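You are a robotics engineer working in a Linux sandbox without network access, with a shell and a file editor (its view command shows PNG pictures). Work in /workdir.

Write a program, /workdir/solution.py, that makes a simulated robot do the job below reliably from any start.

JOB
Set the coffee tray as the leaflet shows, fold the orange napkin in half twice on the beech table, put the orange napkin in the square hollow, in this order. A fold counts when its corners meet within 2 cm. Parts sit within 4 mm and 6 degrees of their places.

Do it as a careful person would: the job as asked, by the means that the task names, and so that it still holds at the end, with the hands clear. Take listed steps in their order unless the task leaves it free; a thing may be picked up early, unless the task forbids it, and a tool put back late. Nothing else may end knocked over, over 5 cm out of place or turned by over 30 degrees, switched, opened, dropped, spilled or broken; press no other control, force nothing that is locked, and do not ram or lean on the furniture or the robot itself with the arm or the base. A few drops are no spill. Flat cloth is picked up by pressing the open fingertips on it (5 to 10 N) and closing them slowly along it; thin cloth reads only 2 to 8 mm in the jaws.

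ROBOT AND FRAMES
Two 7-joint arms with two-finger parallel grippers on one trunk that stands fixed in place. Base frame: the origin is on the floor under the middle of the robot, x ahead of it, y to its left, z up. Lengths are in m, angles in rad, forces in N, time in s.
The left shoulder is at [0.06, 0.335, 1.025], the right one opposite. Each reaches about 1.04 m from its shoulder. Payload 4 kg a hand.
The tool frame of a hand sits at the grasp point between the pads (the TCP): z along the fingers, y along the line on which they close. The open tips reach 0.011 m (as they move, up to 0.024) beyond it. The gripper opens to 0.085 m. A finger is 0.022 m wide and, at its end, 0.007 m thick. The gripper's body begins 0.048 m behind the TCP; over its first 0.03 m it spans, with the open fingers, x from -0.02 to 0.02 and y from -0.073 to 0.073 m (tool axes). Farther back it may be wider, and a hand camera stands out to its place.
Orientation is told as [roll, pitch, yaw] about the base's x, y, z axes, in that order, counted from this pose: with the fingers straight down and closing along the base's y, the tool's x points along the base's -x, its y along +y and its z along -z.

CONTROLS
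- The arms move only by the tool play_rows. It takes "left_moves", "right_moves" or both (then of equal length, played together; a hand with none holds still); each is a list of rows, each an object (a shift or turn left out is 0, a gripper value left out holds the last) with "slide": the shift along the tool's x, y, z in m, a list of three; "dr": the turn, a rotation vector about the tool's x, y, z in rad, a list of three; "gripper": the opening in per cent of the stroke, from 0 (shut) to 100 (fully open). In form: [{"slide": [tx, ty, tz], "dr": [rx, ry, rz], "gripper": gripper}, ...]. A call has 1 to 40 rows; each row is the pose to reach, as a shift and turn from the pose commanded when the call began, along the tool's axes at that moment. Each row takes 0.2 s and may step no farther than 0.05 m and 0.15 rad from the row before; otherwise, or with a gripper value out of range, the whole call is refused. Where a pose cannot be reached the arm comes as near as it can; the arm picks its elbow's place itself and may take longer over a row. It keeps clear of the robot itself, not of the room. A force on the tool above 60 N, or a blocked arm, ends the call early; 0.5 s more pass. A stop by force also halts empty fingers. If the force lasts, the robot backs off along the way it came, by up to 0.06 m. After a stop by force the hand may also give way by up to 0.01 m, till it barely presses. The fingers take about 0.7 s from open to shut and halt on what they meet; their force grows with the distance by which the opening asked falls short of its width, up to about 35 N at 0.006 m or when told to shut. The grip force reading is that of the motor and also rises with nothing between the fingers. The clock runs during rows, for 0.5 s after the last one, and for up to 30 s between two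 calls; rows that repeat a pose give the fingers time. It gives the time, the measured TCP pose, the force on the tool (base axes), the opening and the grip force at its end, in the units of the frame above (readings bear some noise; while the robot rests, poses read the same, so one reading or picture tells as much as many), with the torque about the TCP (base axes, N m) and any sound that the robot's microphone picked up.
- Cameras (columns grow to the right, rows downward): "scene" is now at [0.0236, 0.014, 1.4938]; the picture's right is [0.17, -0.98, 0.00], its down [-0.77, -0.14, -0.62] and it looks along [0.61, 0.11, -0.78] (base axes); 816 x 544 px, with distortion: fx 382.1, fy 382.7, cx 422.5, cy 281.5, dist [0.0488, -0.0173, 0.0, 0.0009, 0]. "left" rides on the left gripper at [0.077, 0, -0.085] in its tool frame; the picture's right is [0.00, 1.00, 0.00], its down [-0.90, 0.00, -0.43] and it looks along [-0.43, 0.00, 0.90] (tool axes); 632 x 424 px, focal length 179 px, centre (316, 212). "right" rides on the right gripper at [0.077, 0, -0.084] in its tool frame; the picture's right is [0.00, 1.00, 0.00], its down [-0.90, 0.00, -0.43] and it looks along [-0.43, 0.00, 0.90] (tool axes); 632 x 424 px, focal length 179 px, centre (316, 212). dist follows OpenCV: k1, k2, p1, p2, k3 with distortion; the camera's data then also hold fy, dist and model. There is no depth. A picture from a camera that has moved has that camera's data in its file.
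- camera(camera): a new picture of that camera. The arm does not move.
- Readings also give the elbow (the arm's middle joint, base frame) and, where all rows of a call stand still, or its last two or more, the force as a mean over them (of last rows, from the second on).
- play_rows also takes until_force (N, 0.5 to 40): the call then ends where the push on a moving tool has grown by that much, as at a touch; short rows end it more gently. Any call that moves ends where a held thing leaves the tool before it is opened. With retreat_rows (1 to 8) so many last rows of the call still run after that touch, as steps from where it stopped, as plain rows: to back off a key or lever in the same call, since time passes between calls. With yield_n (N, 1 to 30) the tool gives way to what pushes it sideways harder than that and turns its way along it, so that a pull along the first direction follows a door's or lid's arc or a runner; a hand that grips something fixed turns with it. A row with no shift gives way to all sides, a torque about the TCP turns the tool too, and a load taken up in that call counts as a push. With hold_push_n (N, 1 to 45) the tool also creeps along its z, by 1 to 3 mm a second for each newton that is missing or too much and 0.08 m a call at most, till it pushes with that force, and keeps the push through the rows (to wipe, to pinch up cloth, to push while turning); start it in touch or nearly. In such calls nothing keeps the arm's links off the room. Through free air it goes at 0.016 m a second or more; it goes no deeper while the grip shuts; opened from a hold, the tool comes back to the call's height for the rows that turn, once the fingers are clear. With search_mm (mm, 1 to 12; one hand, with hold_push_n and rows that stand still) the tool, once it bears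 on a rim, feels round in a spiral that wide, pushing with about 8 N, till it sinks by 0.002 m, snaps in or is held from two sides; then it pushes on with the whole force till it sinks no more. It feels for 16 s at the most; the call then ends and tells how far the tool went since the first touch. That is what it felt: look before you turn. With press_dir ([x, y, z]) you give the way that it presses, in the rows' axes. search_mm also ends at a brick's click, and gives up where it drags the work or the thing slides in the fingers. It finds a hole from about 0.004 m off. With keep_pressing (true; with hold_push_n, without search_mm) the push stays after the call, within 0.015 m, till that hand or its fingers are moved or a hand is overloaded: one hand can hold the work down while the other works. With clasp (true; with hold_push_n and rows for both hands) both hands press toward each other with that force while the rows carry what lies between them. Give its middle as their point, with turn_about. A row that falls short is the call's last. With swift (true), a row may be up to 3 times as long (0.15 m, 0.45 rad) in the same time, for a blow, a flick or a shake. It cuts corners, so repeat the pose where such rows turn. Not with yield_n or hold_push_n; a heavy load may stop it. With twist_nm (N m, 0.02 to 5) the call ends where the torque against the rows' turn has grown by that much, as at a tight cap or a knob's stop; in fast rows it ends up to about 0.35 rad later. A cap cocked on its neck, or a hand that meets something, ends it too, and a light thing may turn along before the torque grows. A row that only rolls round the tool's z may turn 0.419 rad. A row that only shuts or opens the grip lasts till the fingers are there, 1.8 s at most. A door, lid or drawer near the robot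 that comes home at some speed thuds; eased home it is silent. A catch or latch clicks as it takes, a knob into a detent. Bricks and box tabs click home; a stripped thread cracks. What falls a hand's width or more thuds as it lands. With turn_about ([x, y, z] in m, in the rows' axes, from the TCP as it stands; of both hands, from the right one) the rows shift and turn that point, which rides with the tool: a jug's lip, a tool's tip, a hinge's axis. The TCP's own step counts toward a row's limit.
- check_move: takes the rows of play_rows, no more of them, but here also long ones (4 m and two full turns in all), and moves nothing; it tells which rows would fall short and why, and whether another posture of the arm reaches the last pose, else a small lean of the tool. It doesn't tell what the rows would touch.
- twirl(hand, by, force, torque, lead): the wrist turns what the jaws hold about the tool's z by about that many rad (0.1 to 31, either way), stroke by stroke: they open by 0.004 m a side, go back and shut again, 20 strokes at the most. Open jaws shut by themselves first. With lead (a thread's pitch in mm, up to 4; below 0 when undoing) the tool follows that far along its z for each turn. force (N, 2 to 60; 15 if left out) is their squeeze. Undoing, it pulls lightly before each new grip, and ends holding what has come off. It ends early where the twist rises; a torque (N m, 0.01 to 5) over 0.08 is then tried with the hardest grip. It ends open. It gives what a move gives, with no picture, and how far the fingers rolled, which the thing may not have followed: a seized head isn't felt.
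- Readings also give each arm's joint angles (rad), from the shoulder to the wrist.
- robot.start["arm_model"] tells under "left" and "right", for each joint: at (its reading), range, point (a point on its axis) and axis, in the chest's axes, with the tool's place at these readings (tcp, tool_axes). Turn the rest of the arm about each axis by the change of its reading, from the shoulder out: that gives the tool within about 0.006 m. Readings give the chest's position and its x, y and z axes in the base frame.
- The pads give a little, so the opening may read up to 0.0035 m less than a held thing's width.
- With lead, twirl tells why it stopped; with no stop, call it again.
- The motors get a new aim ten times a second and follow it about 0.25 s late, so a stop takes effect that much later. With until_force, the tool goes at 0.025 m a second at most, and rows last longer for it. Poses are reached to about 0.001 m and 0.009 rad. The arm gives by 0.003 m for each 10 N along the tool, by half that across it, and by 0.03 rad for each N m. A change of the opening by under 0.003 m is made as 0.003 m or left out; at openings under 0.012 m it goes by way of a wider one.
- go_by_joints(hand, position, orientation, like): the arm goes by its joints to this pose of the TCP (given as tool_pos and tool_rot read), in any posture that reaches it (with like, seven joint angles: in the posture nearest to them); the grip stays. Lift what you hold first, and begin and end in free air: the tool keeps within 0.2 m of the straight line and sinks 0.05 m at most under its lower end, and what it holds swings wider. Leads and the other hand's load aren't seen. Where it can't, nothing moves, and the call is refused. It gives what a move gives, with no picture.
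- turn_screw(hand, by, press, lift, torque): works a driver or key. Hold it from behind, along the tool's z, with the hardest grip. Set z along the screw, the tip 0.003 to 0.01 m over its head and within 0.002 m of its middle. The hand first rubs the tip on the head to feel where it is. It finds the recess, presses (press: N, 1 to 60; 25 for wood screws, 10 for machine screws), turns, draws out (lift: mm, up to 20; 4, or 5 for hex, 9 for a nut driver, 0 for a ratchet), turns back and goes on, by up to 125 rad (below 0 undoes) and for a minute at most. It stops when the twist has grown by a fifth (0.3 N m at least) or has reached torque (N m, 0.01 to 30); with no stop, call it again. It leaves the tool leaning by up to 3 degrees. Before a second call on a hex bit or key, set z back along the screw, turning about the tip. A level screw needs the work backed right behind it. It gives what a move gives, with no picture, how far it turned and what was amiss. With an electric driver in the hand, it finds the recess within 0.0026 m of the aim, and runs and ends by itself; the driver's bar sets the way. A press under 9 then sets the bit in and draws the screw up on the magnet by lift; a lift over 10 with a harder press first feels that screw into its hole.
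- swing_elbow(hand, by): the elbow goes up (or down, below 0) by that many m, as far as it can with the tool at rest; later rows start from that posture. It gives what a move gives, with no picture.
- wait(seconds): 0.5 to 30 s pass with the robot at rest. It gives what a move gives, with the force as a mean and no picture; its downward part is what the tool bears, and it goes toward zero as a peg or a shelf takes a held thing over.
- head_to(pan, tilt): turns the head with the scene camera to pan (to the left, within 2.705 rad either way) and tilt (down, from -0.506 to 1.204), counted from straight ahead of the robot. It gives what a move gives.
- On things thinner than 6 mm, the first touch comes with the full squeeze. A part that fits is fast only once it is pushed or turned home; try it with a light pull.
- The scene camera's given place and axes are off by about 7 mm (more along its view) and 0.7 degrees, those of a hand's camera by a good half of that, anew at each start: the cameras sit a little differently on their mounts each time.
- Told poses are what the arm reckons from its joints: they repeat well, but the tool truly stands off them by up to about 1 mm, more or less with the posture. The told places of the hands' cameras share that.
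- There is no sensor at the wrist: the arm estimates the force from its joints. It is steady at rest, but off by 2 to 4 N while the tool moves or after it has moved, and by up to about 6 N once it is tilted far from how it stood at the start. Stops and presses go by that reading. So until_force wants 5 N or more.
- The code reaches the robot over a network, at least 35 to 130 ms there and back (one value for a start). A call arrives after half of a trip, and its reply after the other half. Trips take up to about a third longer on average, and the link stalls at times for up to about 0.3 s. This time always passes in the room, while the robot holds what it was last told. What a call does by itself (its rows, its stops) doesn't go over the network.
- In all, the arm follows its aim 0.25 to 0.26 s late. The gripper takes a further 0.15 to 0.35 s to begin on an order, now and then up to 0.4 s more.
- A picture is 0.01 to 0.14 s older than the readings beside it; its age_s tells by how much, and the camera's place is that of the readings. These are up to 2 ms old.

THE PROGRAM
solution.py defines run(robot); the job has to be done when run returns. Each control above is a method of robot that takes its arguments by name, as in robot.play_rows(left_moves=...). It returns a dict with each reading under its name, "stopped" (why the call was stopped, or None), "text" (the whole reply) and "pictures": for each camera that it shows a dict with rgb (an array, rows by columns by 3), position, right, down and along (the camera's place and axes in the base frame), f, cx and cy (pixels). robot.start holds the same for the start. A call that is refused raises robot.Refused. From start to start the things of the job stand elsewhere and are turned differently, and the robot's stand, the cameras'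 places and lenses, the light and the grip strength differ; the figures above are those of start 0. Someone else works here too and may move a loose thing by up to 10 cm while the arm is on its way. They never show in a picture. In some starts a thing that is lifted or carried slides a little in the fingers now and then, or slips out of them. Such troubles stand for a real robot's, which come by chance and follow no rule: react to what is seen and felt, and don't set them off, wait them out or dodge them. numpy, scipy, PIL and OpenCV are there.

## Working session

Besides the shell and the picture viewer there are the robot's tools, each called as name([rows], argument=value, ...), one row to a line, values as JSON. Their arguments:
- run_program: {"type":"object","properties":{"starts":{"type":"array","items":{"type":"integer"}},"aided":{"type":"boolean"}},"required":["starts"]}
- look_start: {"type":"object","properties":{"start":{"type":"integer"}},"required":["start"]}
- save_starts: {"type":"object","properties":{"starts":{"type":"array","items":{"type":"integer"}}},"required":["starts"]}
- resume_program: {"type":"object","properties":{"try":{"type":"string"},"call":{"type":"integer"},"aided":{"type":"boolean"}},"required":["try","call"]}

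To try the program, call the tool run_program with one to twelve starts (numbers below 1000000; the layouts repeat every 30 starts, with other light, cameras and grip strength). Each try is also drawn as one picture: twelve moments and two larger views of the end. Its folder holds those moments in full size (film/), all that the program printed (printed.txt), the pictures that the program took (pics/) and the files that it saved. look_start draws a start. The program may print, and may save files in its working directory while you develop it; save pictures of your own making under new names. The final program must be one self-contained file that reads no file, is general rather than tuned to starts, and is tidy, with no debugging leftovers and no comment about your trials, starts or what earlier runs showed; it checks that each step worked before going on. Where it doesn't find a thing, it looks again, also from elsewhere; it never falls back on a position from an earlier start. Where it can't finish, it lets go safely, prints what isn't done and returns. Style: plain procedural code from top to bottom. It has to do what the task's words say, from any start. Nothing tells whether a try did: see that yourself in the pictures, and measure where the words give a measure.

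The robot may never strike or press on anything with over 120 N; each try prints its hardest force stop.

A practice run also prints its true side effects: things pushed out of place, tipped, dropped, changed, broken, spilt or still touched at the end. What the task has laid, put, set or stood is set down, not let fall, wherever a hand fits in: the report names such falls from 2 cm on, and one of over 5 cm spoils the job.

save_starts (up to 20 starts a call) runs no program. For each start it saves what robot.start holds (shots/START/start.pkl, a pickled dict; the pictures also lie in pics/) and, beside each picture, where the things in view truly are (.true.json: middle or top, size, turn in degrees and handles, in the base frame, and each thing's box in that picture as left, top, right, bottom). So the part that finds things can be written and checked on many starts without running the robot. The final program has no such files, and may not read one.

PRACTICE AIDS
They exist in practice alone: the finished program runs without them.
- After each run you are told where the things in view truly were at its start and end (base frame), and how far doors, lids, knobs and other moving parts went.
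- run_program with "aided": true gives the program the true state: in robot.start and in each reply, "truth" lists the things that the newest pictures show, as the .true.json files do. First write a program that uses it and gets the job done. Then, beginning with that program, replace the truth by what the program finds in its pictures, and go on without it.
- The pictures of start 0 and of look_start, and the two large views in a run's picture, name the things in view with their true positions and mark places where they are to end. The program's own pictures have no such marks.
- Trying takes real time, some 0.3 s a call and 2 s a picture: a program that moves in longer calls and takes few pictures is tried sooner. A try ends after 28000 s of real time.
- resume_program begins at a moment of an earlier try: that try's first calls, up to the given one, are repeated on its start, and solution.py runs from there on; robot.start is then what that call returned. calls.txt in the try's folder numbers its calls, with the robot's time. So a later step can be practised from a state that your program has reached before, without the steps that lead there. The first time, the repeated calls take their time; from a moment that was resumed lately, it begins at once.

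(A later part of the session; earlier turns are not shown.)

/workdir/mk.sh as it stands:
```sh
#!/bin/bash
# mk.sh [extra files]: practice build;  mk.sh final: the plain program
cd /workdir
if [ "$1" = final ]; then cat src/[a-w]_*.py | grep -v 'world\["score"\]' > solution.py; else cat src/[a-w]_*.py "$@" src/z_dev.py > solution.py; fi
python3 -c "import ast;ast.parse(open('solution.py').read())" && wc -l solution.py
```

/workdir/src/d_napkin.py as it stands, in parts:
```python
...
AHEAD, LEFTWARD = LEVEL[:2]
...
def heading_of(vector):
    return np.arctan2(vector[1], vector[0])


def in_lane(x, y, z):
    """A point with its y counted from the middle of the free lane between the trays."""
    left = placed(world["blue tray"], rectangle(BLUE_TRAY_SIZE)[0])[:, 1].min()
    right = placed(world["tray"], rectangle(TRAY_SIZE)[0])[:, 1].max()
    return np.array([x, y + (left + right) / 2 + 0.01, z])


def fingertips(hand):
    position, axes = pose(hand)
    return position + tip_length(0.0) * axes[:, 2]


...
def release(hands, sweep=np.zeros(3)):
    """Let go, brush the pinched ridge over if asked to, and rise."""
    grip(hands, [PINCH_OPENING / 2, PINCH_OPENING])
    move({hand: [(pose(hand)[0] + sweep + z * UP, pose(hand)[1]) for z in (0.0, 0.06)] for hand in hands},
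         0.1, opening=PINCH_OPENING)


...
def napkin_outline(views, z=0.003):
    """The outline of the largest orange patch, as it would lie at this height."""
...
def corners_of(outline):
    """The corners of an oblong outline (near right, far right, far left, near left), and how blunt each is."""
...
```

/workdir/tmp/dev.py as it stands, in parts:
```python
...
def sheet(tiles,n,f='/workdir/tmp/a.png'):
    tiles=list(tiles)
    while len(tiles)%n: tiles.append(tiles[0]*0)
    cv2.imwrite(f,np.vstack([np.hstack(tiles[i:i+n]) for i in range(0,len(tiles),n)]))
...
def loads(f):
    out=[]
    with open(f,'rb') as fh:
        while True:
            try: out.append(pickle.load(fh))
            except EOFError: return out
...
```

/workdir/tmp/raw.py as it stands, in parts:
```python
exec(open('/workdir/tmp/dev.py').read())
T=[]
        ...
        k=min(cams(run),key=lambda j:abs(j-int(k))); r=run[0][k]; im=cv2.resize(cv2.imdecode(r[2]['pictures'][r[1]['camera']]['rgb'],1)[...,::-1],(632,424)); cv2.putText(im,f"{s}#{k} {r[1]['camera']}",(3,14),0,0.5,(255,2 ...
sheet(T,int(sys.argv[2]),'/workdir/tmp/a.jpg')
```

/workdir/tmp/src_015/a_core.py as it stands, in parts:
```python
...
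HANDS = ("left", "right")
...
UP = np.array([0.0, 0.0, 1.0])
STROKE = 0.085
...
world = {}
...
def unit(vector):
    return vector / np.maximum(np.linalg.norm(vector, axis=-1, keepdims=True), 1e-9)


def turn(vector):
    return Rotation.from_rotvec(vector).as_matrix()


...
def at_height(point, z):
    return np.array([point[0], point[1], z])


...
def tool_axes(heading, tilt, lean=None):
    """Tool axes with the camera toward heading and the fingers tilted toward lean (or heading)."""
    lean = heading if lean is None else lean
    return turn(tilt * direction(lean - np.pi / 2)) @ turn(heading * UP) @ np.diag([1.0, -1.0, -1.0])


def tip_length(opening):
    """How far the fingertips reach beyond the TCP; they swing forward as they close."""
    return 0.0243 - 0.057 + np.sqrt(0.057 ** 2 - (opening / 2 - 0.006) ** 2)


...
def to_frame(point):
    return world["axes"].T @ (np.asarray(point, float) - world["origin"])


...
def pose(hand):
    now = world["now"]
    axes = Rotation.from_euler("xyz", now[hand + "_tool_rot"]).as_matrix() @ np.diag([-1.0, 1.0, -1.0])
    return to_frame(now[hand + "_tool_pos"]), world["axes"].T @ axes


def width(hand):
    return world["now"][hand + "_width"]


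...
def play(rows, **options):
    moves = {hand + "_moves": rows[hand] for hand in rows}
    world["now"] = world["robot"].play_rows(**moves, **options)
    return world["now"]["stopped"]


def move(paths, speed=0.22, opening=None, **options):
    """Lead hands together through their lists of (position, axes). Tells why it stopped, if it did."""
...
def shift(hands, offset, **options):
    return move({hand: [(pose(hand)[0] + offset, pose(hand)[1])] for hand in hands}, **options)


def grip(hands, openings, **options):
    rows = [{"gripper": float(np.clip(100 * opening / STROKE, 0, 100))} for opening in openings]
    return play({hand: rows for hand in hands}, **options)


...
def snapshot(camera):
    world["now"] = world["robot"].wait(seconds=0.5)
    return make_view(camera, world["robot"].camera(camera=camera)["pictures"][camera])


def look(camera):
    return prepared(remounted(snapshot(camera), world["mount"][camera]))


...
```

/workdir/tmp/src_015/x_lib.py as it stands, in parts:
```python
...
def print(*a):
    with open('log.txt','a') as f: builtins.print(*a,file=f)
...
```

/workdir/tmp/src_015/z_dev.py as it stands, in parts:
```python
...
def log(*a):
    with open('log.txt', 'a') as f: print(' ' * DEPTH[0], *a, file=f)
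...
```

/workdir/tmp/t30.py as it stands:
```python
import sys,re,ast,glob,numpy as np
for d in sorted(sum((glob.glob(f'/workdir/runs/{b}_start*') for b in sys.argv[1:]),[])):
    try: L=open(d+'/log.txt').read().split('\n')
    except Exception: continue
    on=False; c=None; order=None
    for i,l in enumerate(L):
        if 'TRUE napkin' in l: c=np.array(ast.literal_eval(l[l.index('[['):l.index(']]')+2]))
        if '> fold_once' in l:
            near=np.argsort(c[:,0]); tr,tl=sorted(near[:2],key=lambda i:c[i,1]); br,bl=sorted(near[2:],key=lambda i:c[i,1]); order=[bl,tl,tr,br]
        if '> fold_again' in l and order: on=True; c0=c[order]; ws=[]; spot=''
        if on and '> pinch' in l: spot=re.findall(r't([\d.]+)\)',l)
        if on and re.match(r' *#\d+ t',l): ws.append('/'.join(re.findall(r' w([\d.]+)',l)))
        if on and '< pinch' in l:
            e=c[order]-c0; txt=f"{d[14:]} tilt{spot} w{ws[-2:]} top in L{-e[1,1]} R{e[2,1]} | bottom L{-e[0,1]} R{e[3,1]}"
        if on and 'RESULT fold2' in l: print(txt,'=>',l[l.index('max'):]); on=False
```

```bash
cd /workdir; sed -i "s/l\[l.index('max'):\]/l[l.index('fold2')+6:]/" tmp/t30.py; python3 tmp/t30.py 014 015 016 017; sed -n 1,12p runs/017_start12/calls.txt | cut -c1-160; sed -n 150,166p runs/017_start12/calls.txt | cut -c1-160
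```

```text
015_start0 tilt[] w['2.6', '1.9'] top in L18 R0 | bottom L18 R-5 => [73, 129, 1] [-13, -4, 0] [16, 19, -4] [-9, 7, 4] True 0.014 0.04
015_start10 tilt[] w['3.2', '3.2'] top in L19 R-21 | bottom L18 R-6 => [54, 162, 2] [14, -19, 0] [-37, -3, 6] [9, 11, 3] True 0.01 0.05
015_start11 tilt[] w['2.2', '2.2'] top in L17 R4 | bottom L17 R-7 => [48, 126, 1] [5, -13, 1] [-14, 10, -13] [18, 14, 13] True 0.022 0.04
015_start11 tilt[] w['3.2', '3.2'] top in L17 R-22 | bottom L15 R-12 => [46, 127, 8] [7, 5, -4] [-13, -1, -17] [10, 22, 19] True 0.014 0.04
015_start4 tilt[] w['3.6', '3.2'] top in L20 R-21 | bottom L21 R-20 => [53, 119, 1] [7, 7, 0] [-6, -5, -1] [5, 40, 10] True 0.01 0.05
015_start5 tilt[] w['3.7', '3.7'] top in L17 R-21 | bottom L16 R-22 => [62, 139, 1] [-6, 3, 0] [6, -13, -4] [12, 25, 25] True 0.014 0.04
015_start6 tilt[] w['4.0', '3.6'] top in L15 R-11 | bottom L15 R-18 => [61, 146, 1] [0, -10, 6] [6, -8, -13] [7, 29, 29] True 0.014 0.04
015_start7 tilt[] w['1.8', '1.8'] top in L9 R3 | bottom L8 R-5 => [58, 159, 4] [18, -6, -2] [41, 212, 23] [-27, -212, -2] True 0.01 0.05
016_start0 tilt[] w['5.1', '2.6'] top in L16 R18 | bottom L16 R18 => [72, 82, 5] [5, 4, -1] [-14, -19, 0] [7, -2, -4] max 27 True 0 0.0 0.04 0.0
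016_start1 tilt[] w['2.7/2.1', '2.7/2.1'] top in L34 R19 | bottom L17 R20 => [44, 73, 1] [5, -12, 7] [-12, -33, 0] [10, -4, 0] max 37 True 1 0.0 0.04 0.0
016_start11 tilt[] w['2.5/10.4', '2.5/10.1'] top in L20 R26 | bottom L20 R23 => [124, 69, 1] [-58, 11, 4] [-44, -37, 1] [-18, -6, 1] max 75 True 1 0.0 0.055 0.0
016_start11 tilt[] w['5.0', '2.5'] top in L16 R21 | bottom L16 R20 => [75, 79, 1] [-6, -17, 10] [-7, -11, 0] [1, -4, 0] max 20 True 0 0.0 0.04 0.04
016_start6 tilt[] w['2.8', '2.8'] top in L36 R28 | bottom L31 R32 => [69, 73, 12] [-17, -22, -11] [5, -33, -3] [-3, -7, -8] max 41 True 0 -0.015 0.06 0.04
016_start6 tilt[] w['2.0/10.8', '2.0/2.8'] top in L38 R25 | bottom L20 R24 => [71, 79, 3] [-16, -26, 6] [-3, -18, 6] [-37, -14, 3] max 52 True 1 0.0 0.055 0.0
016_start7 tilt[] w['2.8/3.2', '2.4/2.8'] top in L20 R31 | bottom L17 R25 => [69, 67, 2] [-13, -11, 1] [-22, -26, -1] [13, -7, 0] max 34 True 1 0.0 0.055 0.04
016_start8 tilt[] w['2.1', '2.1'] top in L15 R18 | bottom L15 R18 => [75, 76, 1] [-11, 0, 0] [-6, -27, -3] [10, -39, 3] max 67 True 0 0.0 0.04 0.0
016_start9 tilt[] w['2.8/3.5', '2.8/3.2'] top in L18 R19 | bottom L18 R21 => [57, 77, 1] [-3, 2, 7] [-2, -16, 0] [-3, -7, 0] max 26 True 1 0.0 0.04 0.0
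016_start9 tilt[] w['7.7/11.2', '3.2/11.2'] top in L20 R26 | bottom L21 R27 => [174, 118, 6] [-85, -59, -5] [-90, -17, 7] [-37, -56, -5] max 146 True 1 0.0 0.055 0.0
017_start10 tilt['0.40'] w['6.5', '2.0'] top in L25 R18 | bottom L17 R17 => [109, 39, 7] [-16, -27, 3] [-42, -22, 6] [15, -5, -6] max 47 top 25 True -0.015 0.5 0.0
017_start10 tilt['0.40'] w['6.8', '2.4'] top in L25 R23 | bottom L24 R22 => [61, 11, 7] [3, -2, 1] [-19, -10, 8] [9, -9, -6] max 22 top 25 True -0.015 0.0 0.0
017_start10 tilt['0.40'] w['1.5', '1.5'] top in L21 R11 | bottom L-1 R12 => [167, 90, 1] [-109, -72, 0] [-21, 53, -1] [-61, -121, 1] max 135 top 27 True 0.0 0.0 0.55
017_start12 tilt['0.30'] w['1.6', '1.6'] top in L13 R13 | bottom L4 R10 => [180, 86, 1] [-91, -46, 0] [0, -17, 0] [-63, -44, 0] max 101 top 28 True 0.0 0.0 0.0
017_start13 tilt['0.30'] w['4.3', '2.0'] top in L14 R20 | bottom L10 R9 => [159, 108, 1] [-82, -76, 3] [-134, -60, 6] [40, -24, 1] max 146 top 35 True 0.0 0.5 0.0
017_start13 tilt['0.30'] w['5.5', '2.9'] top in L31 R22 | bottom L31 R21 => [82, 26, 10] [0, -5, -2] [-13, -5, -4] [5, -1, -5] max 14 top 20 True -0.015 0.5 0.55
017_start14 tilt['0.30'] w['3.7', '1.7'] top in L32 R14 | bottom L20 R14 => [190, 104, 1] [-61, -92, 13] [-155, 37, 4] [-14, -155, 0] max 206 top 51 True -0.015 0.5 0.0
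017_start14 tilt['0.30'] w['2.4', '2.4'] top in L34 R25 | bottom L27 R22 => [84, 16, 3] [-20, -10, 1] [-17, -43, 0] [-1, -2, -2] max 48 top 34 True -0.015 0.0 0.55
017_start15 tilt['0.30'] w['1.5', '1.5'] top in L33 R20 | bottom L1 R19 => [188, 109, 2] [-135, -106, -1] [-131, -1, 0] [17, -102, -1] max 171 top 35 True -0.015 0.0 0.55
017_start16 tilt['0.30'] w['2.4', '1.9'] top in L17 R18 | bottom L8 R17 => [114, 58, 7] [-20, -20, -5] [-27, -17, 0] [4, -4, -6] max 31 top 33 True 0.0 0.0 0.55
017_start16 tilt['0.30'] w['1.9', '1.9'] top in L48 R17 | bottom L1 R11 => [165, 97, 1] [-69, -96, 0] [-104, 3, 0] [28, -74, 0] max 118 top 33 True 0.0 0.5 0.0
017_start17 tilt['0.30'] w['1.5', '1.5'] top in L21 R19 | bottom L21 R19 => [121, 40, 1] [-32, -19, 0] [1, 6, 6] [-11, -37, 0] max 38 top 33 True 0.0 0.5 0.55
017_start2 tilt['0.30'] w['2.0', '2.0'] top in L17 R16 | bottom L12 R12 => [204, 85, 3] [-123, -81, -2] [-20, 39, 1] [-113, -136, -2] max 176 top 33 True -0.015 0.5 0.0
017_start22 tilt['0.30'] w['3.2', '2.9'] top in L19 R22 | bottom L20 R19 => [74, 25, 1] [3, -5, 3] [-1, -11, 0] [3, 0, 0] max 11 top 22 True -0.015 0.5 0.0
017_start22 tilt['0.30'] w['2.4', '2.4'] top in L20 R19 | bottom L16 R18 => [85, 25, 4] [6, -9, 4] [-10, -18, -3] [7, 0, 0] max 20 top 19 True -0.015 0.0 0.55
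017_start26 tilt['0.40'] w['7.0', '1.6'] top in L34 R15 | bottom L22 R15 => [73, 116, 1] [-14, -142, 6] [-121, 93, 6] [106, -197, 0] max 223 top 39 True -0.015 0.5 0.55
017_start26 tilt['0.40'] w['1.9', '1.9'] top in L19 R17 | bottom L9 R16 => [183, 94, 1] [-104, -84, 9] [-91, -20, 0] [27, -81, 0] max 133 top 33 True -0.015 0.0 0.0
017_start4 tilt['0.30'] w['2.0', '2.0'] top in L20 R22 | bottom L8 R17 => [116, 37, 1] [-12, -17, 0] [-55, -42, 0] [-7, -12, 0] max 82 top 29 True 0.0 0.0 0.0
017_start4 tilt['0.30'] w['2.0', '1.6'] top in L16 R17 | bottom L12 R18 => [133, 41, 17] [-28, -15, -6] [23, -11, 0] [-10, -14, -16] max 43 top 51 True 0.0 0.5 0.55
1 1.1 s head_to
2 2.2 s wait
3 2.3 s camera
4 5.7 s play_rows
5 6.8 s wait
6 6.9 s camera
7 8.0 s wait
8 8.1 s camera
9 11.2 s play_rows
10 12.2 s wait
11 12.3 s camera
12 13.4 s wait
150 248.2 s play_rows
151 253.8 s play_rows
152 255.4 s play_rows
153 257.2 s play_rows
154 259.0 s play_rows
155 260.0 s wait
156 260.1 s camera
157 261.2 s wait
158 261.2 s camera
159 265.3 s play_rows
160 270.1 s play_rows
161 271.4 s play_rows
162 274.6 s play_rows
163 276.4 s play_rows
164 282.3 s play_rows
165 283.9 s play_rows
166 285.5 s play_rows
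```

```bash
cd /workdir; grep -n "def pinch_pose" -A20 tmp/d_016.py; cat src/x8.py; head -3 runs/017_start12/log.txt; cat tmp/dev.py; ls runs | sed 's/_.*//' | uniq -c | tr '\n' ' '; for s in 0 11 8; do grep -A6 '> fold_again' runs/016_start$s/log.txt | cut -c1-170; done
```

```text
75:def pinch_pose(hand, spot, heading, tilt, opening, others=()):
76-    """A pose with both fingertips level on the spot, as near to this heading and tilt as reach and room allow."""
77-    cloud, choices = around(spot, obstacles()), []
78-    cloud = cloud[cloud[:, 2] > spot[2] + 0.001]
79-    body = np.vstack([grid(*np.linspace(*box, 4).T).reshape(-1, 3) for box in gripper_boxes(opening)])
80-    bodies = np.vstack([np.zeros((0, 3))] + [placed(other, body) for other in others])
81-    for twist, lean in itertools.product(np.arange(-1.5, 1.6, 0.1), np.arange(0.0, 0.75, 0.1)):
82-        axes = tool_axes(heading + twist, lean)
83-        position = spot - tip_length(0.0) * axes[:, 2] + (0.003 + 0.011 * abs(axes[2, 0])) * UP
84-        if reaches(hand, position, axes) and reaches(hand, position + 0.07 * UP, axes) \
85-                and clearance(position, axes, opening, bodies, 0.03) > 0.025:
86-            room = clearance(position, axes, opening, cloud, 0.005)
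87-            choices.append(((position, axes), 600 * room - abs(twist) - 8 * (lean - tilt) ** 2))
88-    return best_of(choices)[0]
89-
90-
91-def pinch(spots, headings, tilts, opening=PINCH_OPENING, creep=0.0):
92-    """Press the open fingertips on the cloth, shut them slowly and lift a little. Gives the hands that hold cloth."""
93-    poses = {}
94-    for hand, spot in spots.items():
95-        found = pinch_pose(hand, at_height(spot, ground_height(spot)), headings[hand], tilts[hand], opening, poses.values())


TRACE = 'pinch'.split()
def shake(hands, offset, n=3):
    rows = {h: [{"slide": (pose(h)[1].T @ (k * offset)).tolist()} for k in [1, 0] * n + [0]] for h in hands}
    play(rows, swift=True)
def pics():
    look('right'); snapshot('scene')
def run(robot):
    world.clear()
    world.update(robot=robot, now=robot.start, axes=LEVEL, origin=TABLE_HEIGHT * UP, set={}, heap=np.zeros((0, 3)))
    survey(); world['heap'] = np.zeros((0, 3))
    for rep in range(2):
        outline = napkin_outline(hover(HANDS)); middle = outline.mean(0)
        move({'right': [tip_pose('right', np.array([0.1, -0.25, 0.25]), np.pi / 2, 1.6)]})
        tip, inward, _ = corner_of(outline, -AHEAD)
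        if not pinch({"left": middle + 0.45 * (tip - middle) if rep == 0 else tip + 0.02 * inward}, {"left": -0.4}): return
        H = {'left': -0.4}
        lead({'left': [at_height(pose('left')[0], 0.2), np.array([0.1, 0.03, 0.46])]}, 0.2, H)
        for s in (0.5, 1, 2, 4):
            world['now'] = robot.wait(seconds=s); log('waited', s)
        pics()
        shake(['left'], 0.12 * UP); pics()
        shake(['left'], 0.12 * LEFTWARD); pics()
        d = 0.46 - min(c[2] - 0.74 for c in TRUTH['orange napkin']['own_corners']); log('d', d)
        lead({'left': [np.array([-0.06, 0.03, d + 0.05]), np.array([-0.06, 0.03, d - 0.08]), np.array([0.12, 0.03, d - 0.08]), np.array([0.34, 0.03, max(d - 0.25, 0.03)])]}, 0.15, H)
        pics()
        lead({'left': [np.array([0.36, 0.03, 0.02])]}, 0.15, H)
        release(['left'])
    hover(HANDS)
 /workdir/runs/017_start12 12
 #1 t1/2 head_to 
 #3 cam scene
import glob,pickle,time,sys
for f in sorted(glob.glob('/workdir/src/[a-w]_*.py')): exec(compile(open(f).read(),f,'exec'))
np.set_printoptions(suppress=True,linewidth=200,precision=4)
def load9(s):
    p=pickle.load(open(f'/workdir/runs/009_start{s}/pics.pkl','rb')); world.update(axes=np.eye(3),origin=np.array([0,0,0.74])); V={}; th={}
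    for n,q in p.items():
        world['now']=q['state']; V[n]=make_view(n[:-1],q); th.update({t['name']:t for t in q['truth']})
    for h in HANDS:
        v0=V[h+'0']; A=v0['axes'].T@v0['tool'][1]; b=v0['axes'].T@(v0['tool'][0]-v0['position'])
        for n,v in V.items():
            if n.startswith(h): v['tool']=v['position']+v['axes']@b,v['axes']@A
    return V,th
import json
def load_shot(s):
    st=pickle.load(open(f'/workdir/shots/{s}/start.pkl','rb')); world.update(axes=np.eye(3),origin=np.array([0,0,0.74]),now=st); th={}
    for f in glob.glob(f'/workdir/shots/{s}/pics/*.true.json'): th.update({t['name']:t for t in json.load(open(f))['things']})
    return {c:make_view(c,p) for c,p in st['pictures'].items()},th
NAMES={'holder':'copper cup holder','cup':'porcelain cup','dome':'copper dome','tumbler':'teal tumbler','dish':'brass sweet dish','sweet':'pink sweet','lid':'brass dish lid','tray':'walnut coffee tray','blue tray':'blue cup tray'}
def draw(view,pts,centre,half=45,zoom=4):
    c=project(view,centre); M=np.array([[zoom,0,-zoom*(c[0]-half)],[0,zoom,-zoom*(c[1]-half)]],float)
    im=cv2.warpAffine(view['rgb'][...,::-1].copy(),M,(int(2*half*zoom),)*2,flags=cv2.INTER_CUBIC)
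    for p in project(view,pts): cv2.circle(im,tuple(np.clip(M@[*p,1],-9999,9999).round().astype(int).tolist()),0,(0,255,0),-1)
    return im
def sheet(tiles,n,f='/workdir/tmp/a.png'):
    tiles=list(tiles)
    while len(tiles)%n: tiles.append(tiles[0]*0)
    cv2.imwrite(f,np.vstack([np.hstack(tiles[i:i+n]) for i in range(0,len(tiles),n)]))
def yaw(R): return round(np.degrees(np.arctan2(R[1,0],R[0,0])),1)
def loads(f):
    out=[]
    with open(f,'rb') as fh:
        while True:
            try: out.append(pickle.load(fh))
            except EOFError: return out
def load_run(d):
    d=glob.glob(f'/workdir/runs/{d}')[0]
    return loads(d+'/rec.pkl'),loads(d+'/worlds.pkl')
def restore(run,k):
    rec,ws=run; w=([w for w in ws if w[0]<=k] or ws[:1])[-1][2]
    world.clear(); world.update(pickle.loads(pickle.dumps(w))); world['now']=[r[2] for r in rec[:k+1] if 'left_tool_pos' in r[2]][-1]
def truth_at(run,k):
    th={}
    for r in run[0][:k+1]: th.update({t['name']:t for t in r[2].get('truth') or []})
    return th
def view_at(run,k,cal=True):
    rec=run[0]; c=rec[k][1]['camera']; p=dict(rec[k][2]['pictures'][c]); p['rgb']=cv2.imdecode(p['rgb'],1)
    old=world.get('now'); world['now']=[r[2] for r in rec[:k+1] if 'left_tool_pos' in r[2]][-1]
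    v=make_view(c,p); world['now']=old
    return prepared(remounted(v,world['mount'].get(c,np.zeros(6)))) if cal else v
def cams(run): return [k for k,r in enumerate(run[0]) if r[0]=='camera']
      1 003       1 004       3 005       4 006       1 007       1 008       6 009       4 010      12 011      10 012      12 013       4 014      10 015      12 016      12 017  > fold_again (<(562, 3)>) 
  > pinch ({right:[0.1287, 0.0092, 0.0]}, {left:0.0247, right:0.0247}, {right:0.3000}, 0.0400) 
   #265 t486/2041  L17 [13.9, 361.4, 259.9] R(h0.00 t0.20) F[0, 0, -1] w40.0 
   #266 t492/2050  R27 [121.8, 9.4, 28.6] R(h0.03 t0.30) F[-2, 2, 0] w40.0 
   #267 t500/2080  R8 [125.7, 11.3, 27.7] R(h0.02 t0.31) F[-1, 2, 7] w5.1 MISS4 
      TRUE napkin [[64, -123, 14], [71, -126, 4], [61, 137, 7], [56, 135, 5]] 0.45 top 0.025 {}
   #268 t502/2086  R2 [124.5, 9.1, 46.3] R(h0.03 t0.30) F[-1, 1, -2] w2.6 MISS7 
 > fold_again (<(553, 3)>) 
  > pinch ({left:[0.1797, 0.006, 0.0], right:[0.0793, 0.0065, 0.0]}, {left:-0.0050, right:-0.0050}, {left:0.0000, right:0.7000}, 0.0550) 
   #100 t173/536  L30 [180.5, 5.6, 27.2] R(h-0.00 t0.00) F[-1, 1, 0] w55.1 R30 [63.5, 6.6, 28.6] R(h0.00 t0.70) F[-2, -1, 2] w54.7 
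   #101 t182/568  L8 [181.6, 5.6, 25.2] R(h-0.00 t0.01) F[-2, 1, 8] w2.5 R8 [70.6, 7.0, 27.9] R(h-0.00 t0.70) F[-2, -1, 8] w10.4 MISS7 
      TRUE napkin [[72, -125, 5], [57, -105, 1], [69, 140, 5], [69, 125, 1]] 0.41 top 0.023 {}
   #102 t183/573  L2 [179.5, 5.7, 45.3] R(h-0.01 t0.00) F[1, 0, 0] w2.5 MISS5 R2 [69.2, 6.0, 47.1] R(h-0.00 t0.70) F[-2, 0, 0] w10.1 MISS6 
      TRUE napkin [[74, -126, 6], [59, -106, 1], [68, 138, 6], [68, 123, 1]] 0.41 top 0.043 {}
--
 > fold_again (<(554, 3)>) 
  > pinch ({right:[0.1269, 0.007, 0.0]}, {left:-0.0077, right:-0.0077}, {right:0.3000}, 0.0400) 
   #217 t410/1567  L17 [14.3, 309.8, 260.6] R(h-0.00 t0.20) F[1, -2, 1] w40.0 
   #218 t416/1576  R27 [119.5, 7.9, 29.7] R(h-0.01 t0.30) F[-1, -1, -1] w40.0 
   #219 t424/1615  R8 [123.3, 8.7, 28.4] R(h-0.01 t0.30) F[-2, -1, 6] w5.0 MISS4 
      TRUE napkin [[61, 143, 1], [57, 129, 9], [54, -119, 10], [57, -119, 5]] 0.43 top 0.034 {}
   #220 t426/1623  R2 [122.4, 7.5, 46.8] R(h-0.01 t0.30) F[-2, -1, 1] w2.5 MISS7 
 > fold_again (<(570, 3)>) 
  > pinch ({right:[0.1258, -0.002, 0.0]}, {left:0.0000, right:0.0000}, {right:0.3000}, 0.0400) 
   #115 t214/711  L17 [13.4, 308.4, 260.0] R(h0.00 t0.20) F[-1, 0, -1] w39.9 
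   #116 t221/718  R27 [119.2, -1.7, 30.1] R(h-0.01 t0.30) F[-1, -1, -1] w39.5 
   #117 t225/739  R8 [123.5, -0.2, 27.4] R(h-0.00 t0.31) F[-1, 1, 6] w2.1 MISS5 
      TRUE napkin [[59, -134, 1], [62, 133, 1], [56, 133, 1], [71, -123, 13]] 0.43 top 0.030 {}
   #118 t226/743  R2 [121.8, -2.4, 45.9] R(h-0.00 t0.30) F[-2, 0, -1] w2.1 MISS7 
```

```bash
cd /workdir; cat > src/x9.py <<'E'


TRACE = 'lift_by_tip lift_by_edge pinch stretch draw_out near_corners turn_over fold_once fold_again put_napkin'.split()
V = {}
def true_corners(): return np.array([to_frame(c) for c in TRUTH['orange napkin']['own_corners']]) * 1000
def result(tag, *extra):
    c = true_corners()[world.get('order', [0, 1, 2, 3])]
    t = ' '.join(map(str, ('RESULT', tag, c[0].round().astype(int).tolist(), *[(a - b).round().astype(int).tolist() for a, b in ((c[1], c[0]), (c[2], c[3]), (c[3], c[0]))], 'max %d' % max(np.linalg.norm(a - b) for a in c for b in c), 'top %d' % (1000 * TRUTH['orange napkin']['top_z'] - 740), 'w%.1f/%.1f' % (1000 * width('left'), 1000 * width('right')), *extra)))
    log(t); print(t, file=open('/workdir/tmp/jobs.out', 'a'))
def run(robot):
    jobs = open('/workdir/tmp/jobs.txt').read().strip().split('\n')
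    open('/workdir/tmp/jobs.txt', 'w').write('\n'.join(jobs[1:]))
    name, call, code = jobs[0].split(' ', 2)
    print('==', os.getcwd()[14:], jobs[0], file=open('/workdir/tmp/jobs.out', 'a'))
    ws = []
    with open(f'/workdir/runs/{name}/worlds.pkl', 'rb') as fh:
        while True:
            try: ws.append(pickle.load(fh))
            except EOFError: break
    world.clear(); world.update(([w for w in ws if w[0] <= int(call) + 1] or ws[:1])[-1][2]); world.update(robot=robot, now=robot.start)
    exec(open('/workdir/tmp/joblib.py').read(), globals())
    exec(code, globals())
E
cat > tmp/joblib.py <<'E'
def press_shut(hands, op, force, pre, n, end=0.0):
    play({h: [{"gripper": 100 * o / STROKE} for o in [op] * pre + list(np.linspace(op, end, n + 1)[1:])] for h in hands}, hold_push_n=force)
def two(op=0.04, force=7, pre=3, n=5, again=0, inset=0.02, tilts=(0.0, 0.7), go=True):
    outline = napkin_outline([look(h) for h in HANDS]); result('start'); c0 = true_corners()[world['order']]
    corners = corners_of(outline)[0]
    middle, along = corners.mean(0), unit(corners[2:].mean(0) - corners[:2].mean(0)); ahead = np.cross(along, UP)
    line = outline[np.abs((outline - middle) @ along) < 0.02]; d = (line - middle) @ ahead
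    spots = {'left': middle + (d.max() - 0.02) * ahead, 'right': middle + (d.min() + inset) * ahead}
    poses = {}
    for h, t in zip(HANDS, tilts):
        axes = tool_axes(heading_of(ahead), t); poses[h] = spots[h] - tip_length(0.0) * axes[:, 2] + (0.003 + 0.011 * abs(axes[2, 0])) * UP, axes
    move({h: [(pose(h)[0], a), (p + 0.07 * UP, a), (p + 0.07 * UP, a), (p, a)] for h, (p, a) in poses.items()}, 0.15, opening=op)
    def told(tag):
        e = (true_corners()[world['order']] - c0).round().astype(int); result(tag, f"top in L{-e[1,1]} R{e[2,1]} | bottom L{-e[0,1]} R{e[3,1]}")
    press_shut(HANDS, op, force, pre, n); told('pinched')
    if again:
        move({h: [(p + 0.004 * UP, a)] for h, (p, a) in poses.items()}, 0.05); grip(HANDS, [again]); told('opened')
        press_shut(HANDS, again, force, pre + 2, n); told('again')
    move({h: [(pose(h)[0] + z * UP, pose(h)[1]) for z in (0.004, 0.03)] for h in HANDS}, 0.06, opening=0.0); told('lifted')
    if not go: return
    centre = at_height((fingertips('left') + fingertips('right')) / 2, 0.0)
    def station(x, y, z, angle):
        R = turn(angle * UP); return {h: (in_lane(x, y, z) + R @ (poses[h][0] - centre), R @ poses[h][1]) for h in HANDS}
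    a = np.pi / 2 - heading_of(ahead)
    def go_(way, speed):
        S = [station(*w) for w in way]; move({h: [s[h] for s in S] for h in HANDS}, speed)
    go_([(0.12, 0, 0.17, 0), (0.05, 0, 0.18, a), (-0.05, 0, 0.18, a)], 0.15); result('hanging')
    go_([(-0.05, 0, 0.05, a), (0.14, 0, 0.035, a), (0.18, 0, 0.004, a)], 0.15); result('laid')
    release(HANDS, 0.04 * AHEAD); result('released'); look('left'); snapshot('scene')
E
cat > tmp/jobs.txt <<'E'
017_start15 112 two()
E
rm -f tmp/jobs.out; ./mk.sh src/x9.py
```

```text
1585 solution.py
```

resume_program(try="017_start15", call=112, aided=true)

```text
start 15: the program ran to its end; ended at 219 s after 15 calls; force stops 0; side effects: none; picture: runs/018_start15/film.png
truly, at the start (base frame, m): copper cup holder middle [0.62, 0.369, 0.763], turned -87.0 degrees; porcelain cup middle [0.616, 0.453, 0.765], turned -87.0 degrees; copper dome middle [0.73, 0.374, 0.763], turned -87.0 degrees; teal tumbler middle [0.736, 0.457, 0.781], turned -87.0 degrees; brass sweet dish middle [0.747, 0.54, 0.761], turned -87.0 degrees; pink sweet middle [0.597, 0.533, 0.752], turned -87.0 degrees; brass dish lid middle [0.672, 0.536, 0.76], turned -87.0 degrees; orange napkin middle [0.691, 0.118, 0.762], its own corners [[0.689, 0.095, 0.744], [0.778, 0.112, 0.741], [0.719, 0.101, 0.795], [0.577, 0.138, 0.741]], 24% lying open; beech table top [0.88, 0.13, 0.74], turned -90.0 degrees; square hollow top [0.632, -0.17, 0.748], turned -90.0 degrees; blue cup tray middle [0.676, 0.451, 0.747], turned -87.0 degrees
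truly, at the end (base frame, m): copper cup holder middle [0.62, 0.369, 0.763], turned -87.0 degrees; porcelain cup middle [0.616, 0.453, 0.765], turned -87.0 degrees; copper dome middle [0.73, 0.374, 0.763], turned -87.0 degrees; teal tumbler middle [0.736, 0.457, 0.781], turned -87.0 degrees; brass sweet dish middle [0.747, 0.54, 0.761], turned -87.0 degrees; orange napkin middle [0.58, 0.169, 0.745], its own corners [[0.477, 0.279, 0.739], [0.531, 0.064, 0.741], [0.525, 0.067, 0.743], [0.478, 0.188, 0.744]], 37% lying open; beech table top [0.88, 0.13, 0.74], turned -90.0 degrees; square hollow top [0.632, -0.17, 0.748], turned -90.0 degrees; walnut coffee tray middle [0.68, -0.17, 0.748], turned -90.0 degrees; blue cup tray middle [0.676, 0.451, 0.747], turned -87.0 degrees; coffee leaflet middle [1.072, 0.179, 0.873], turned -104.0 degrees
real 729 clock 218.8
```

```bash
cd /workdir; cat tmp/jobs.out; ls -t runs | head -2
```

```text
== 018_start15 017_start15 112 two()
RESULT start [60, 136, 1] [-6, 9, 0] [-9, 6, 0] [13, -291, 0] max 300 top 17 w40.1/39.5
RESULT pinched [62, 118, 1] [-8, 5, 0] [-7, 8, 0] [7, -255, 0] max 260 top 27 w1.5/6.1 top in L22 R20 | bottom L18 R18
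RESULT lifted [63, 120, 1] [-8, 4, 1] [-8, 11, 1] [7, -260, 0] max 264 top 43 w1.5/2.1 top in L21 R20 | bottom L16 R15
RESULT hanging [-87, 44, 8] [15, -104, 46] [-9, -162, 63] [26, 58, -13] max 174 top 199 w2.1/2.1
RESULT laid [0, 53, 4] [46, -121, -1] [54, -215, 2] [-1, 91, -5] max 221 top 23 w2.1/2.1
RESULT released [0, 53, 4] [47, -121, -1] [54, -215, 2] [-1, 91, -5] max 221 top 22 w39.5/40.1
018_start15
017_start4
```

```bash
cd /workdir; grep -v TRUE runs/018_start15/log.txt | cut -c1-200; ls runs/018_start15/film
```

```text
 /workdir/runs/018_start15 6
 #2 cam left
 #4 cam right
 RESULT start [60, 136, 1] [-6, 9, 0] [-9, 6, 0] [13, -291, 0] max 300 top 17 w40.1/39.5
 #5 t192/587  L30 [172.7, -3.4, 26.9] R(h0.02 t0.00) F[-3, 1, 1] w40.1 R30 [56.1, -4.5, 28.8] R(h0.01 t0.70) F[4, -3, 0] w39.5 
 #6 t200/631  L8 [174.3, -4.1, 25.6] R(h0.01 t0.01) F[0, 1, 7] w1.5 R8 [66.5, -3.4, 26.1] R(h0.01 t0.71) F[2, -4, 10] w6.1 MISS11 
 RESULT pinched [62, 118, 1] [-8, 5, 0] [-7, 8, 0] [7, -255, 0] max 260 top 27 w1.5/6.1 top in L22 R20 | bottom L18 R18
 #7 t202/641  L4 [172.9, -4.0, 50.9] R(h0.01 t0.00) F[0, 2, 1] w1.5 MISS5 R4 [64.8, -5.1, 48.7] R(h0.01 t0.70) F[4, -3, -1] w2.1 MISS8 
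 RESULT lifted [63, 120, 1] [-8, 4, 1] [-8, 11, 1] [7, -260, 0] max 264 top 43 w1.5/2.1 top in L21 R20 | bottom L16 R15
 #8 t209/682  L29 [-50.0, 45.0, 208.1] R(h1.56 t0.00) F[-1, -3, 0] w2.1 R29 [-50.0, -69.5, 208.5] R(h1.57 t0.71) F[2, 1, -2] w2.1 
 RESULT hanging [-87, 44, 8] [15, -104, 46] [-9, -162, 63] [26, 58, -13] max 174 top 199 w2.1/2.1
 #9 t212/705  L14 [179.1, 46.5, 31.0] R(h1.58 t0.00) F[-3, -4, 3] w2.1 R14 [178.5, -68.7, 33.5] R(h1.57 t0.71) F[1, 1, -1] w2.1 
 RESULT laid [0, 53, 4] [46, -121, -1] [54, -215, 2] [-1, 91, -5] max 221 top 23 w2.1/2.1
 #10 t215/715  L2 [179.6, 46.8, 31.2] R(h1.58 t0.00) F[-2, 2, 1] w39.5 R2 [178.6, -69.2, 33.2] R(h1.57 t0.71) F[1, -4, -2] w40.1 
 #11 t216/723  L6 [219.8, 49.1, 89.1] R(h1.58 t0.00) F[-2, 0, 2] w39.5 R6 [220.0, -72.0, 91.3] R(h1.57 t0.69) F[4, -2, -2] w40.1 
 RESULT released [0, 53, 4] [47, -121, -1] [54, -215, 2] [-1, 91, -5] max 221 top 22 w39.5/40.1
 #13 cam left
 #15 cam scene
00_0s.png
01_17s.png
02_38s.png
03_62s.png
04_74s.png
05_95s.png
06_110s.png
07_135s.png
08_151s.png
09_178s.png
10_202s.png
11_219s.png
```

View /workdir/runs/018_start15/film.png

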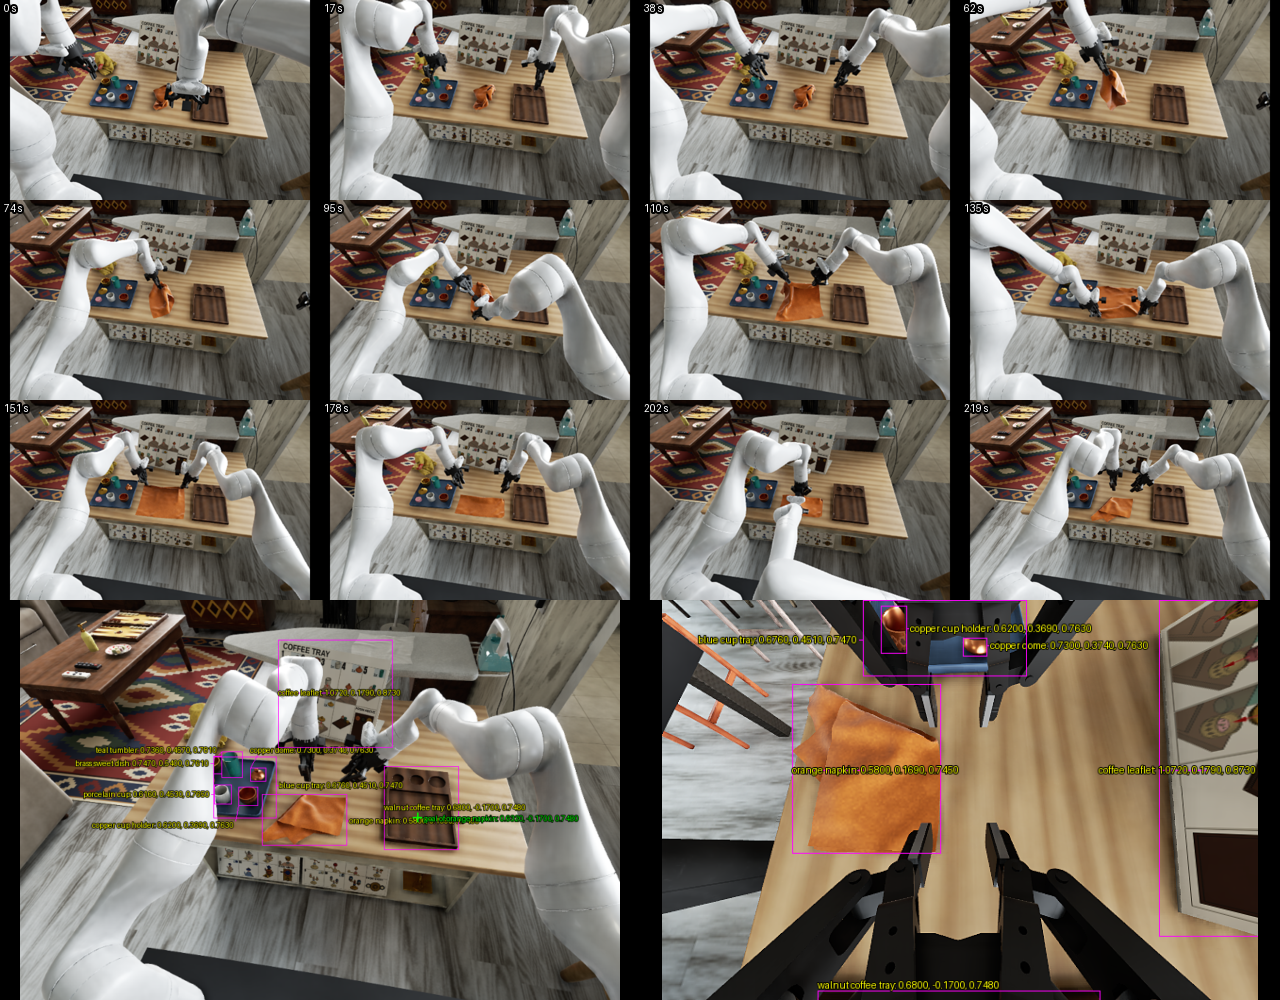

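```bash
cd /workdir; cat >> tmp/joblib.py <<'E'
def watch(op=0.04, force=7, inset=0.025, tilt=0.0, steps=(0.75, 0.5, 0.3, 0.0)):
    outline = napkin_outline([look(h) for h in HANDS]); result('start'); c0 = true_corners()[world['order']]
    corners = corners_of(outline)[0]
    middle, along = corners.mean(0), unit(corners[2:].mean(0) - corners[:2].mean(0)); ahead = np.cross(along, UP)
    line = outline[np.abs((outline - middle) @ along) < 0.02]; d = (line - middle) @ ahead
    spot = middle + (d.min() + inset) * ahead; h = 'right'
    a = tool_axes(heading_of(ahead) + np.pi, tilt, heading_of(ahead)); p = spot - tip_length(0.0) * a[:, 2] + (0.003 + 0.011 * abs(a[2, 0])) * UP
    move({h: [(pose(h)[0], a), (p + 0.05 * UP, a), (p, a)]}, 0.22, opening=op)
    def told(tag):
        e = (true_corners()[world['order']] - c0).round().astype(int); result(tag, f"top in L{-e[1,1]} R{e[2,1]} | bottom L{-e[0,1]} R{e[3,1]}", np.round(world['now']['right_ft_force']), (1000 * fingertips(h)).round(1)); world['robot'].camera(camera=h)
    grip([h], [op] * 4, hold_push_n=force); told('pressed')
    for s in steps:
        grip([h], [op * s], hold_push_n=force); told('at %.2f' % s)
    for z in (0.008, 0.02, 0.03):
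        shift([h], z * UP, speed=0.05); told('lifted')
E
cat > tmp/jobs.txt <<'E'
017_start15 112 watch()
E
rm -f tmp/jobs.out
```

```text
(no output)
```

resume_program(try="017_start15", call=112, aided=true)

```text
start 15: the program ran to its end; ended at 202 s after 21 calls; force stops 0; side effects: guest napkin is still touched; picture: runs/019_start15/film.png
truly, at the start (base frame, m): copper cup holder middle [0.62, 0.369, 0.763], turned -87.0 degrees; porcelain cup middle [0.616, 0.453, 0.765], turned -87.0 degrees; copper dome middle [0.73, 0.374, 0.763], turned -87.0 degrees; teal tumbler middle [0.736, 0.457, 0.781], turned -87.0 degrees; brass sweet dish middle [0.747, 0.54, 0.761], turned -87.0 degrees; pink sweet middle [0.597, 0.533, 0.752], turned -87.0 degrees; brass dish lid middle [0.672, 0.536, 0.76], turned -87.0 degrees; orange napkin middle [0.691, 0.118, 0.762], its own corners [[0.689, 0.095, 0.744], [0.778, 0.112, 0.741], [0.719, 0.101, 0.795], [0.577, 0.138, 0.741]], 24% lying open; beech table top [0.88, 0.13, 0.74], turned -90.0 degrees; square hollow top [0.632, -0.17, 0.748], turned -90.0 degrees; blue cup tray middle [0.676, 0.451, 0.747], turned -87.0 degrees
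truly, at the end (base frame, m): copper cup holder middle [0.62, 0.369, 0.763], turned -87.0 degrees; porcelain cup middle [0.616, 0.453, 0.765], turned -87.0 degrees; copper dome middle [0.73, 0.374, 0.763], turned -87.0 degrees; teal tumbler middle [0.736, 0.457, 0.781], turned -87.0 degrees; brass sweet dish middle [0.747, 0.54, 0.761], turned -87.0 degrees; pink sweet middle [0.597, 0.533, 0.752], turned -87.0 degrees; brass dish lid middle [0.672, 0.536, 0.76], turned -87.0 degrees; orange napkin middle [0.591, 0.13, 0.75], its own corners [[0.522, 0.004, 0.741], [0.511, 0.03, 0.741], [0.5, 0.23, 0.741], [0.528, 0.26, 0.742]], 46% lying open; beech table top [0.88, 0.13, 0.74], turned -90.0 degrees; square hollow top [0.632, -0.17, 0.748], turned -90.0 degrees; blue cup tray middle [0.676, 0.451, 0.747], turned -87.0 degrees; walnut coffee tray middle [0.68, -0.17, 0.748], turned -90.0 degrees
real 76 clock 202.3
```

```bash
cd /workdir; cat tmp/jobs.out; cat > tmp/tips.py <<'E'
exec(open('/workdir/tmp/dev.py').read())
T=[]
for d in sys.argv[1:]:
    d,*sel=d.split(':'); rec=loads(glob.glob(f'/workdir/runs/{d}*')[0]+'/rec.pkl')
    for k,r in enumerate(rec):
        if r[0]=='camera' and k>4 and r[1]['camera']!='scene' and (not sel or int(sel[0])<=k<=int(sel[-1])):
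            im=cv2.imdecode(r[2]['pictures'][r[1]['camera']]['rgb'],1)[...,::-1]
            im=cv2.resize(im[195:275,266:366],None,fx=4,fy=4,interpolation=cv2.INTER_CUBIC); im=(255*(im/255)**0.7).astype(np.uint8); cv2.putText(im,f'{d}#{k}',(3,14),0,0.5,(255,255,255)); T.append(im)
sheet(T,4,'/workdir/tmp/a.jpg')
E
python3 tmp/tips.py 019
```

```text
== 019_start15 017_start15 112 watch()
RESULT start [60, 136, 1] [-6, 9, 0] [-9, 6, 0] [13, -291, 0] max 300 top 17 w40.1/39.5
RESULT pressed [60, 136, 1] [-7, 8, 0] [-9, 6, 0] [13, -290, 0] max 298 top 17 w40.1/40.1 top in L1 R1 | bottom L0 R1 [-1. -4.  8.] [78.1 -4.  -0.1]
RESULT at 0.75 [55, 129, 1] [-7, 8, 0] [-9, 7, 0] [14, -276, 0] max 284 top 18 w40.1/29.6 top in L8 R9 | bottom L7 R8 [ 2. -2.  5.] [79.5 -3.9  1.1]
RESULT at 0.50 [54, 128, 1] [-10, 5, 0] [-9, 7, 0] [12, -272, 0] max 277 top 19 w40.1/20.3 top in L12 R12 | bottom L8 R11 [ 2. -4.  8.] [79.9 -4.6  1.6]
RESULT at 0.30 [52, 126, 1] [-11, 4, 1] [-8, 13, 0] [0, -260, 0] max 264 top 22 w40.1/12.0 top in L15 R28 | bottom L10 R21 [ 2. -2.  7.] [79.6 -2.6  1.9]
RESULT at 0.00 [52, 126, 1] [-11, 3, 1] [-8, 14, 0] [-5, -255, 0] max 258 top 22 w40.1/8.4 top in L16 R34 | bottom L10 R26 [ 2. -1.  8.] [79.4 -3.2  1.9]
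RESULT lifted [50, 125, 1] [-12, 0, 0] [-8, 14, 0] [-6, -256, 0] max 256 top 23 w40.1/2.1 top in L20 R32 | bottom L11 R24 [ 1. -2. -1.] [77.8 -5.1  3.1]
RESULT lifted [50, 125, 1] [-15, -4, 0] [-8, 13, 0] [-6, -256, 0] max 256 top 40 w40.1/2.1 top in L24 R31 | bottom L11 R24 [ 0. -4. -3.] [77.4 -4.6 23.6]
RESULT lifted [50, 125, 2] [-28, -30, -1] [-11, 26, 0] [-6, -256, -1] max 256 top 70 w40.1/2.1 top in L50 R44 | bottom L11 R24 [ 1. -3. -0.] [77.9 -5.2 53. ]
```

View /workdir/tmp/a.jpg

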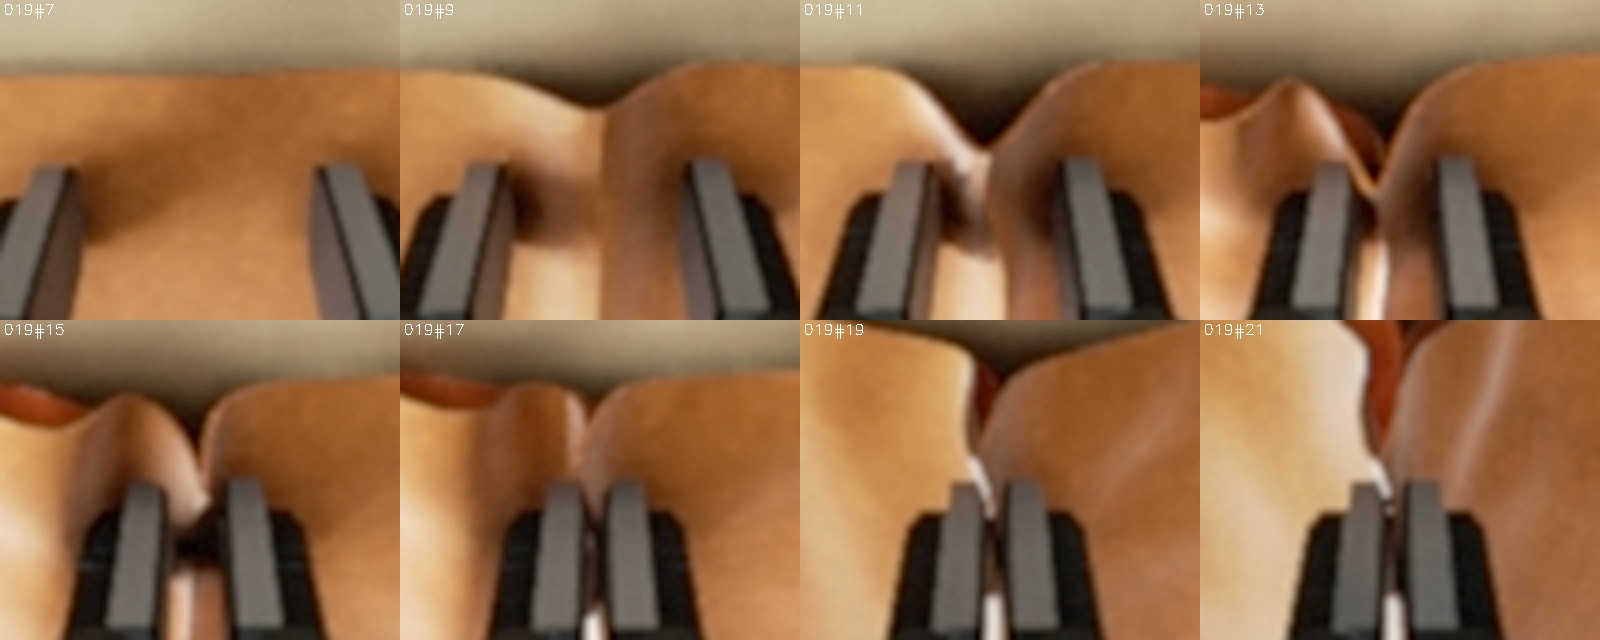

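```bash
cd /workdir; cat >> tmp/joblib.py <<'E'
def gather(op=0.06, mid=0.03, z=0.005, force=7, inset=0.025, tilt=0.0, dy=0.0):
    outline = napkin_outline([look(h) for h in HANDS]); result('start'); c0 = true_corners()[world['order']]
    corners = corners_of(outline)[0]
    middle, along = corners.mean(0), unit(corners[2:].mean(0) - corners[:2].mean(0)); ahead = np.cross(along, UP)
    line = outline[np.abs((outline - middle) @ along) < 0.02]; d = (line - middle) @ ahead
    spot = middle + (d.min() + inset) * ahead + dy * along; h = 'right'
    a = tool_axes(heading_of(ahead) + np.pi, tilt, heading_of(ahead)); p = spot - tip_length(0.0) * a[:, 2] + (0.011 * abs(a[2, 0])) * UP
    move({h: [(p + 0.07 * UP, a), (p + 0.003 * UP, a)]}, 0.22, opening=op)
    def told(tag):
        e = (true_corners()[world['order']] - c0).round().astype(int); print(tag, f"top in L{-e[1,1]} R{e[2,1]} | bottom L{-e[0,1]} R{e[3,1]}", np.round(world['now']['right_ft_force']), (1000 * fingertips(h)).round(1), 'w%.1f' % (1000 * width(h)), world['now']['clock'], file=open('/workdir/tmp/jobs.out', 'a')); world['robot'].camera(camera=h)
    grip([h], [op] * 3 + list(np.linspace(op, mid, 5)), hold_push_n=force); told('gathered')
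    shift([h], 0.008 * UP, speed=0.05)
    shift([h], (p[2] + z - pose(h)[0][2]) * UP, speed=0.05); told('raised')
    grip([h], np.linspace(mid, 0, 4)[1:]); told('shut')
    shift([h], 0.05 * UP, speed=0.1); told('lifted')
E
cat > tmp/jobs.txt <<'E'
017_start15 112 gather()
017_start15 112 gather(0.05, 0.022, 0.004)
017_start15 112 gather(0.07, 0.03, 0.006, dy=0.004)
E
rm -f tmp/jobs.out
```

```text
(no output)
```

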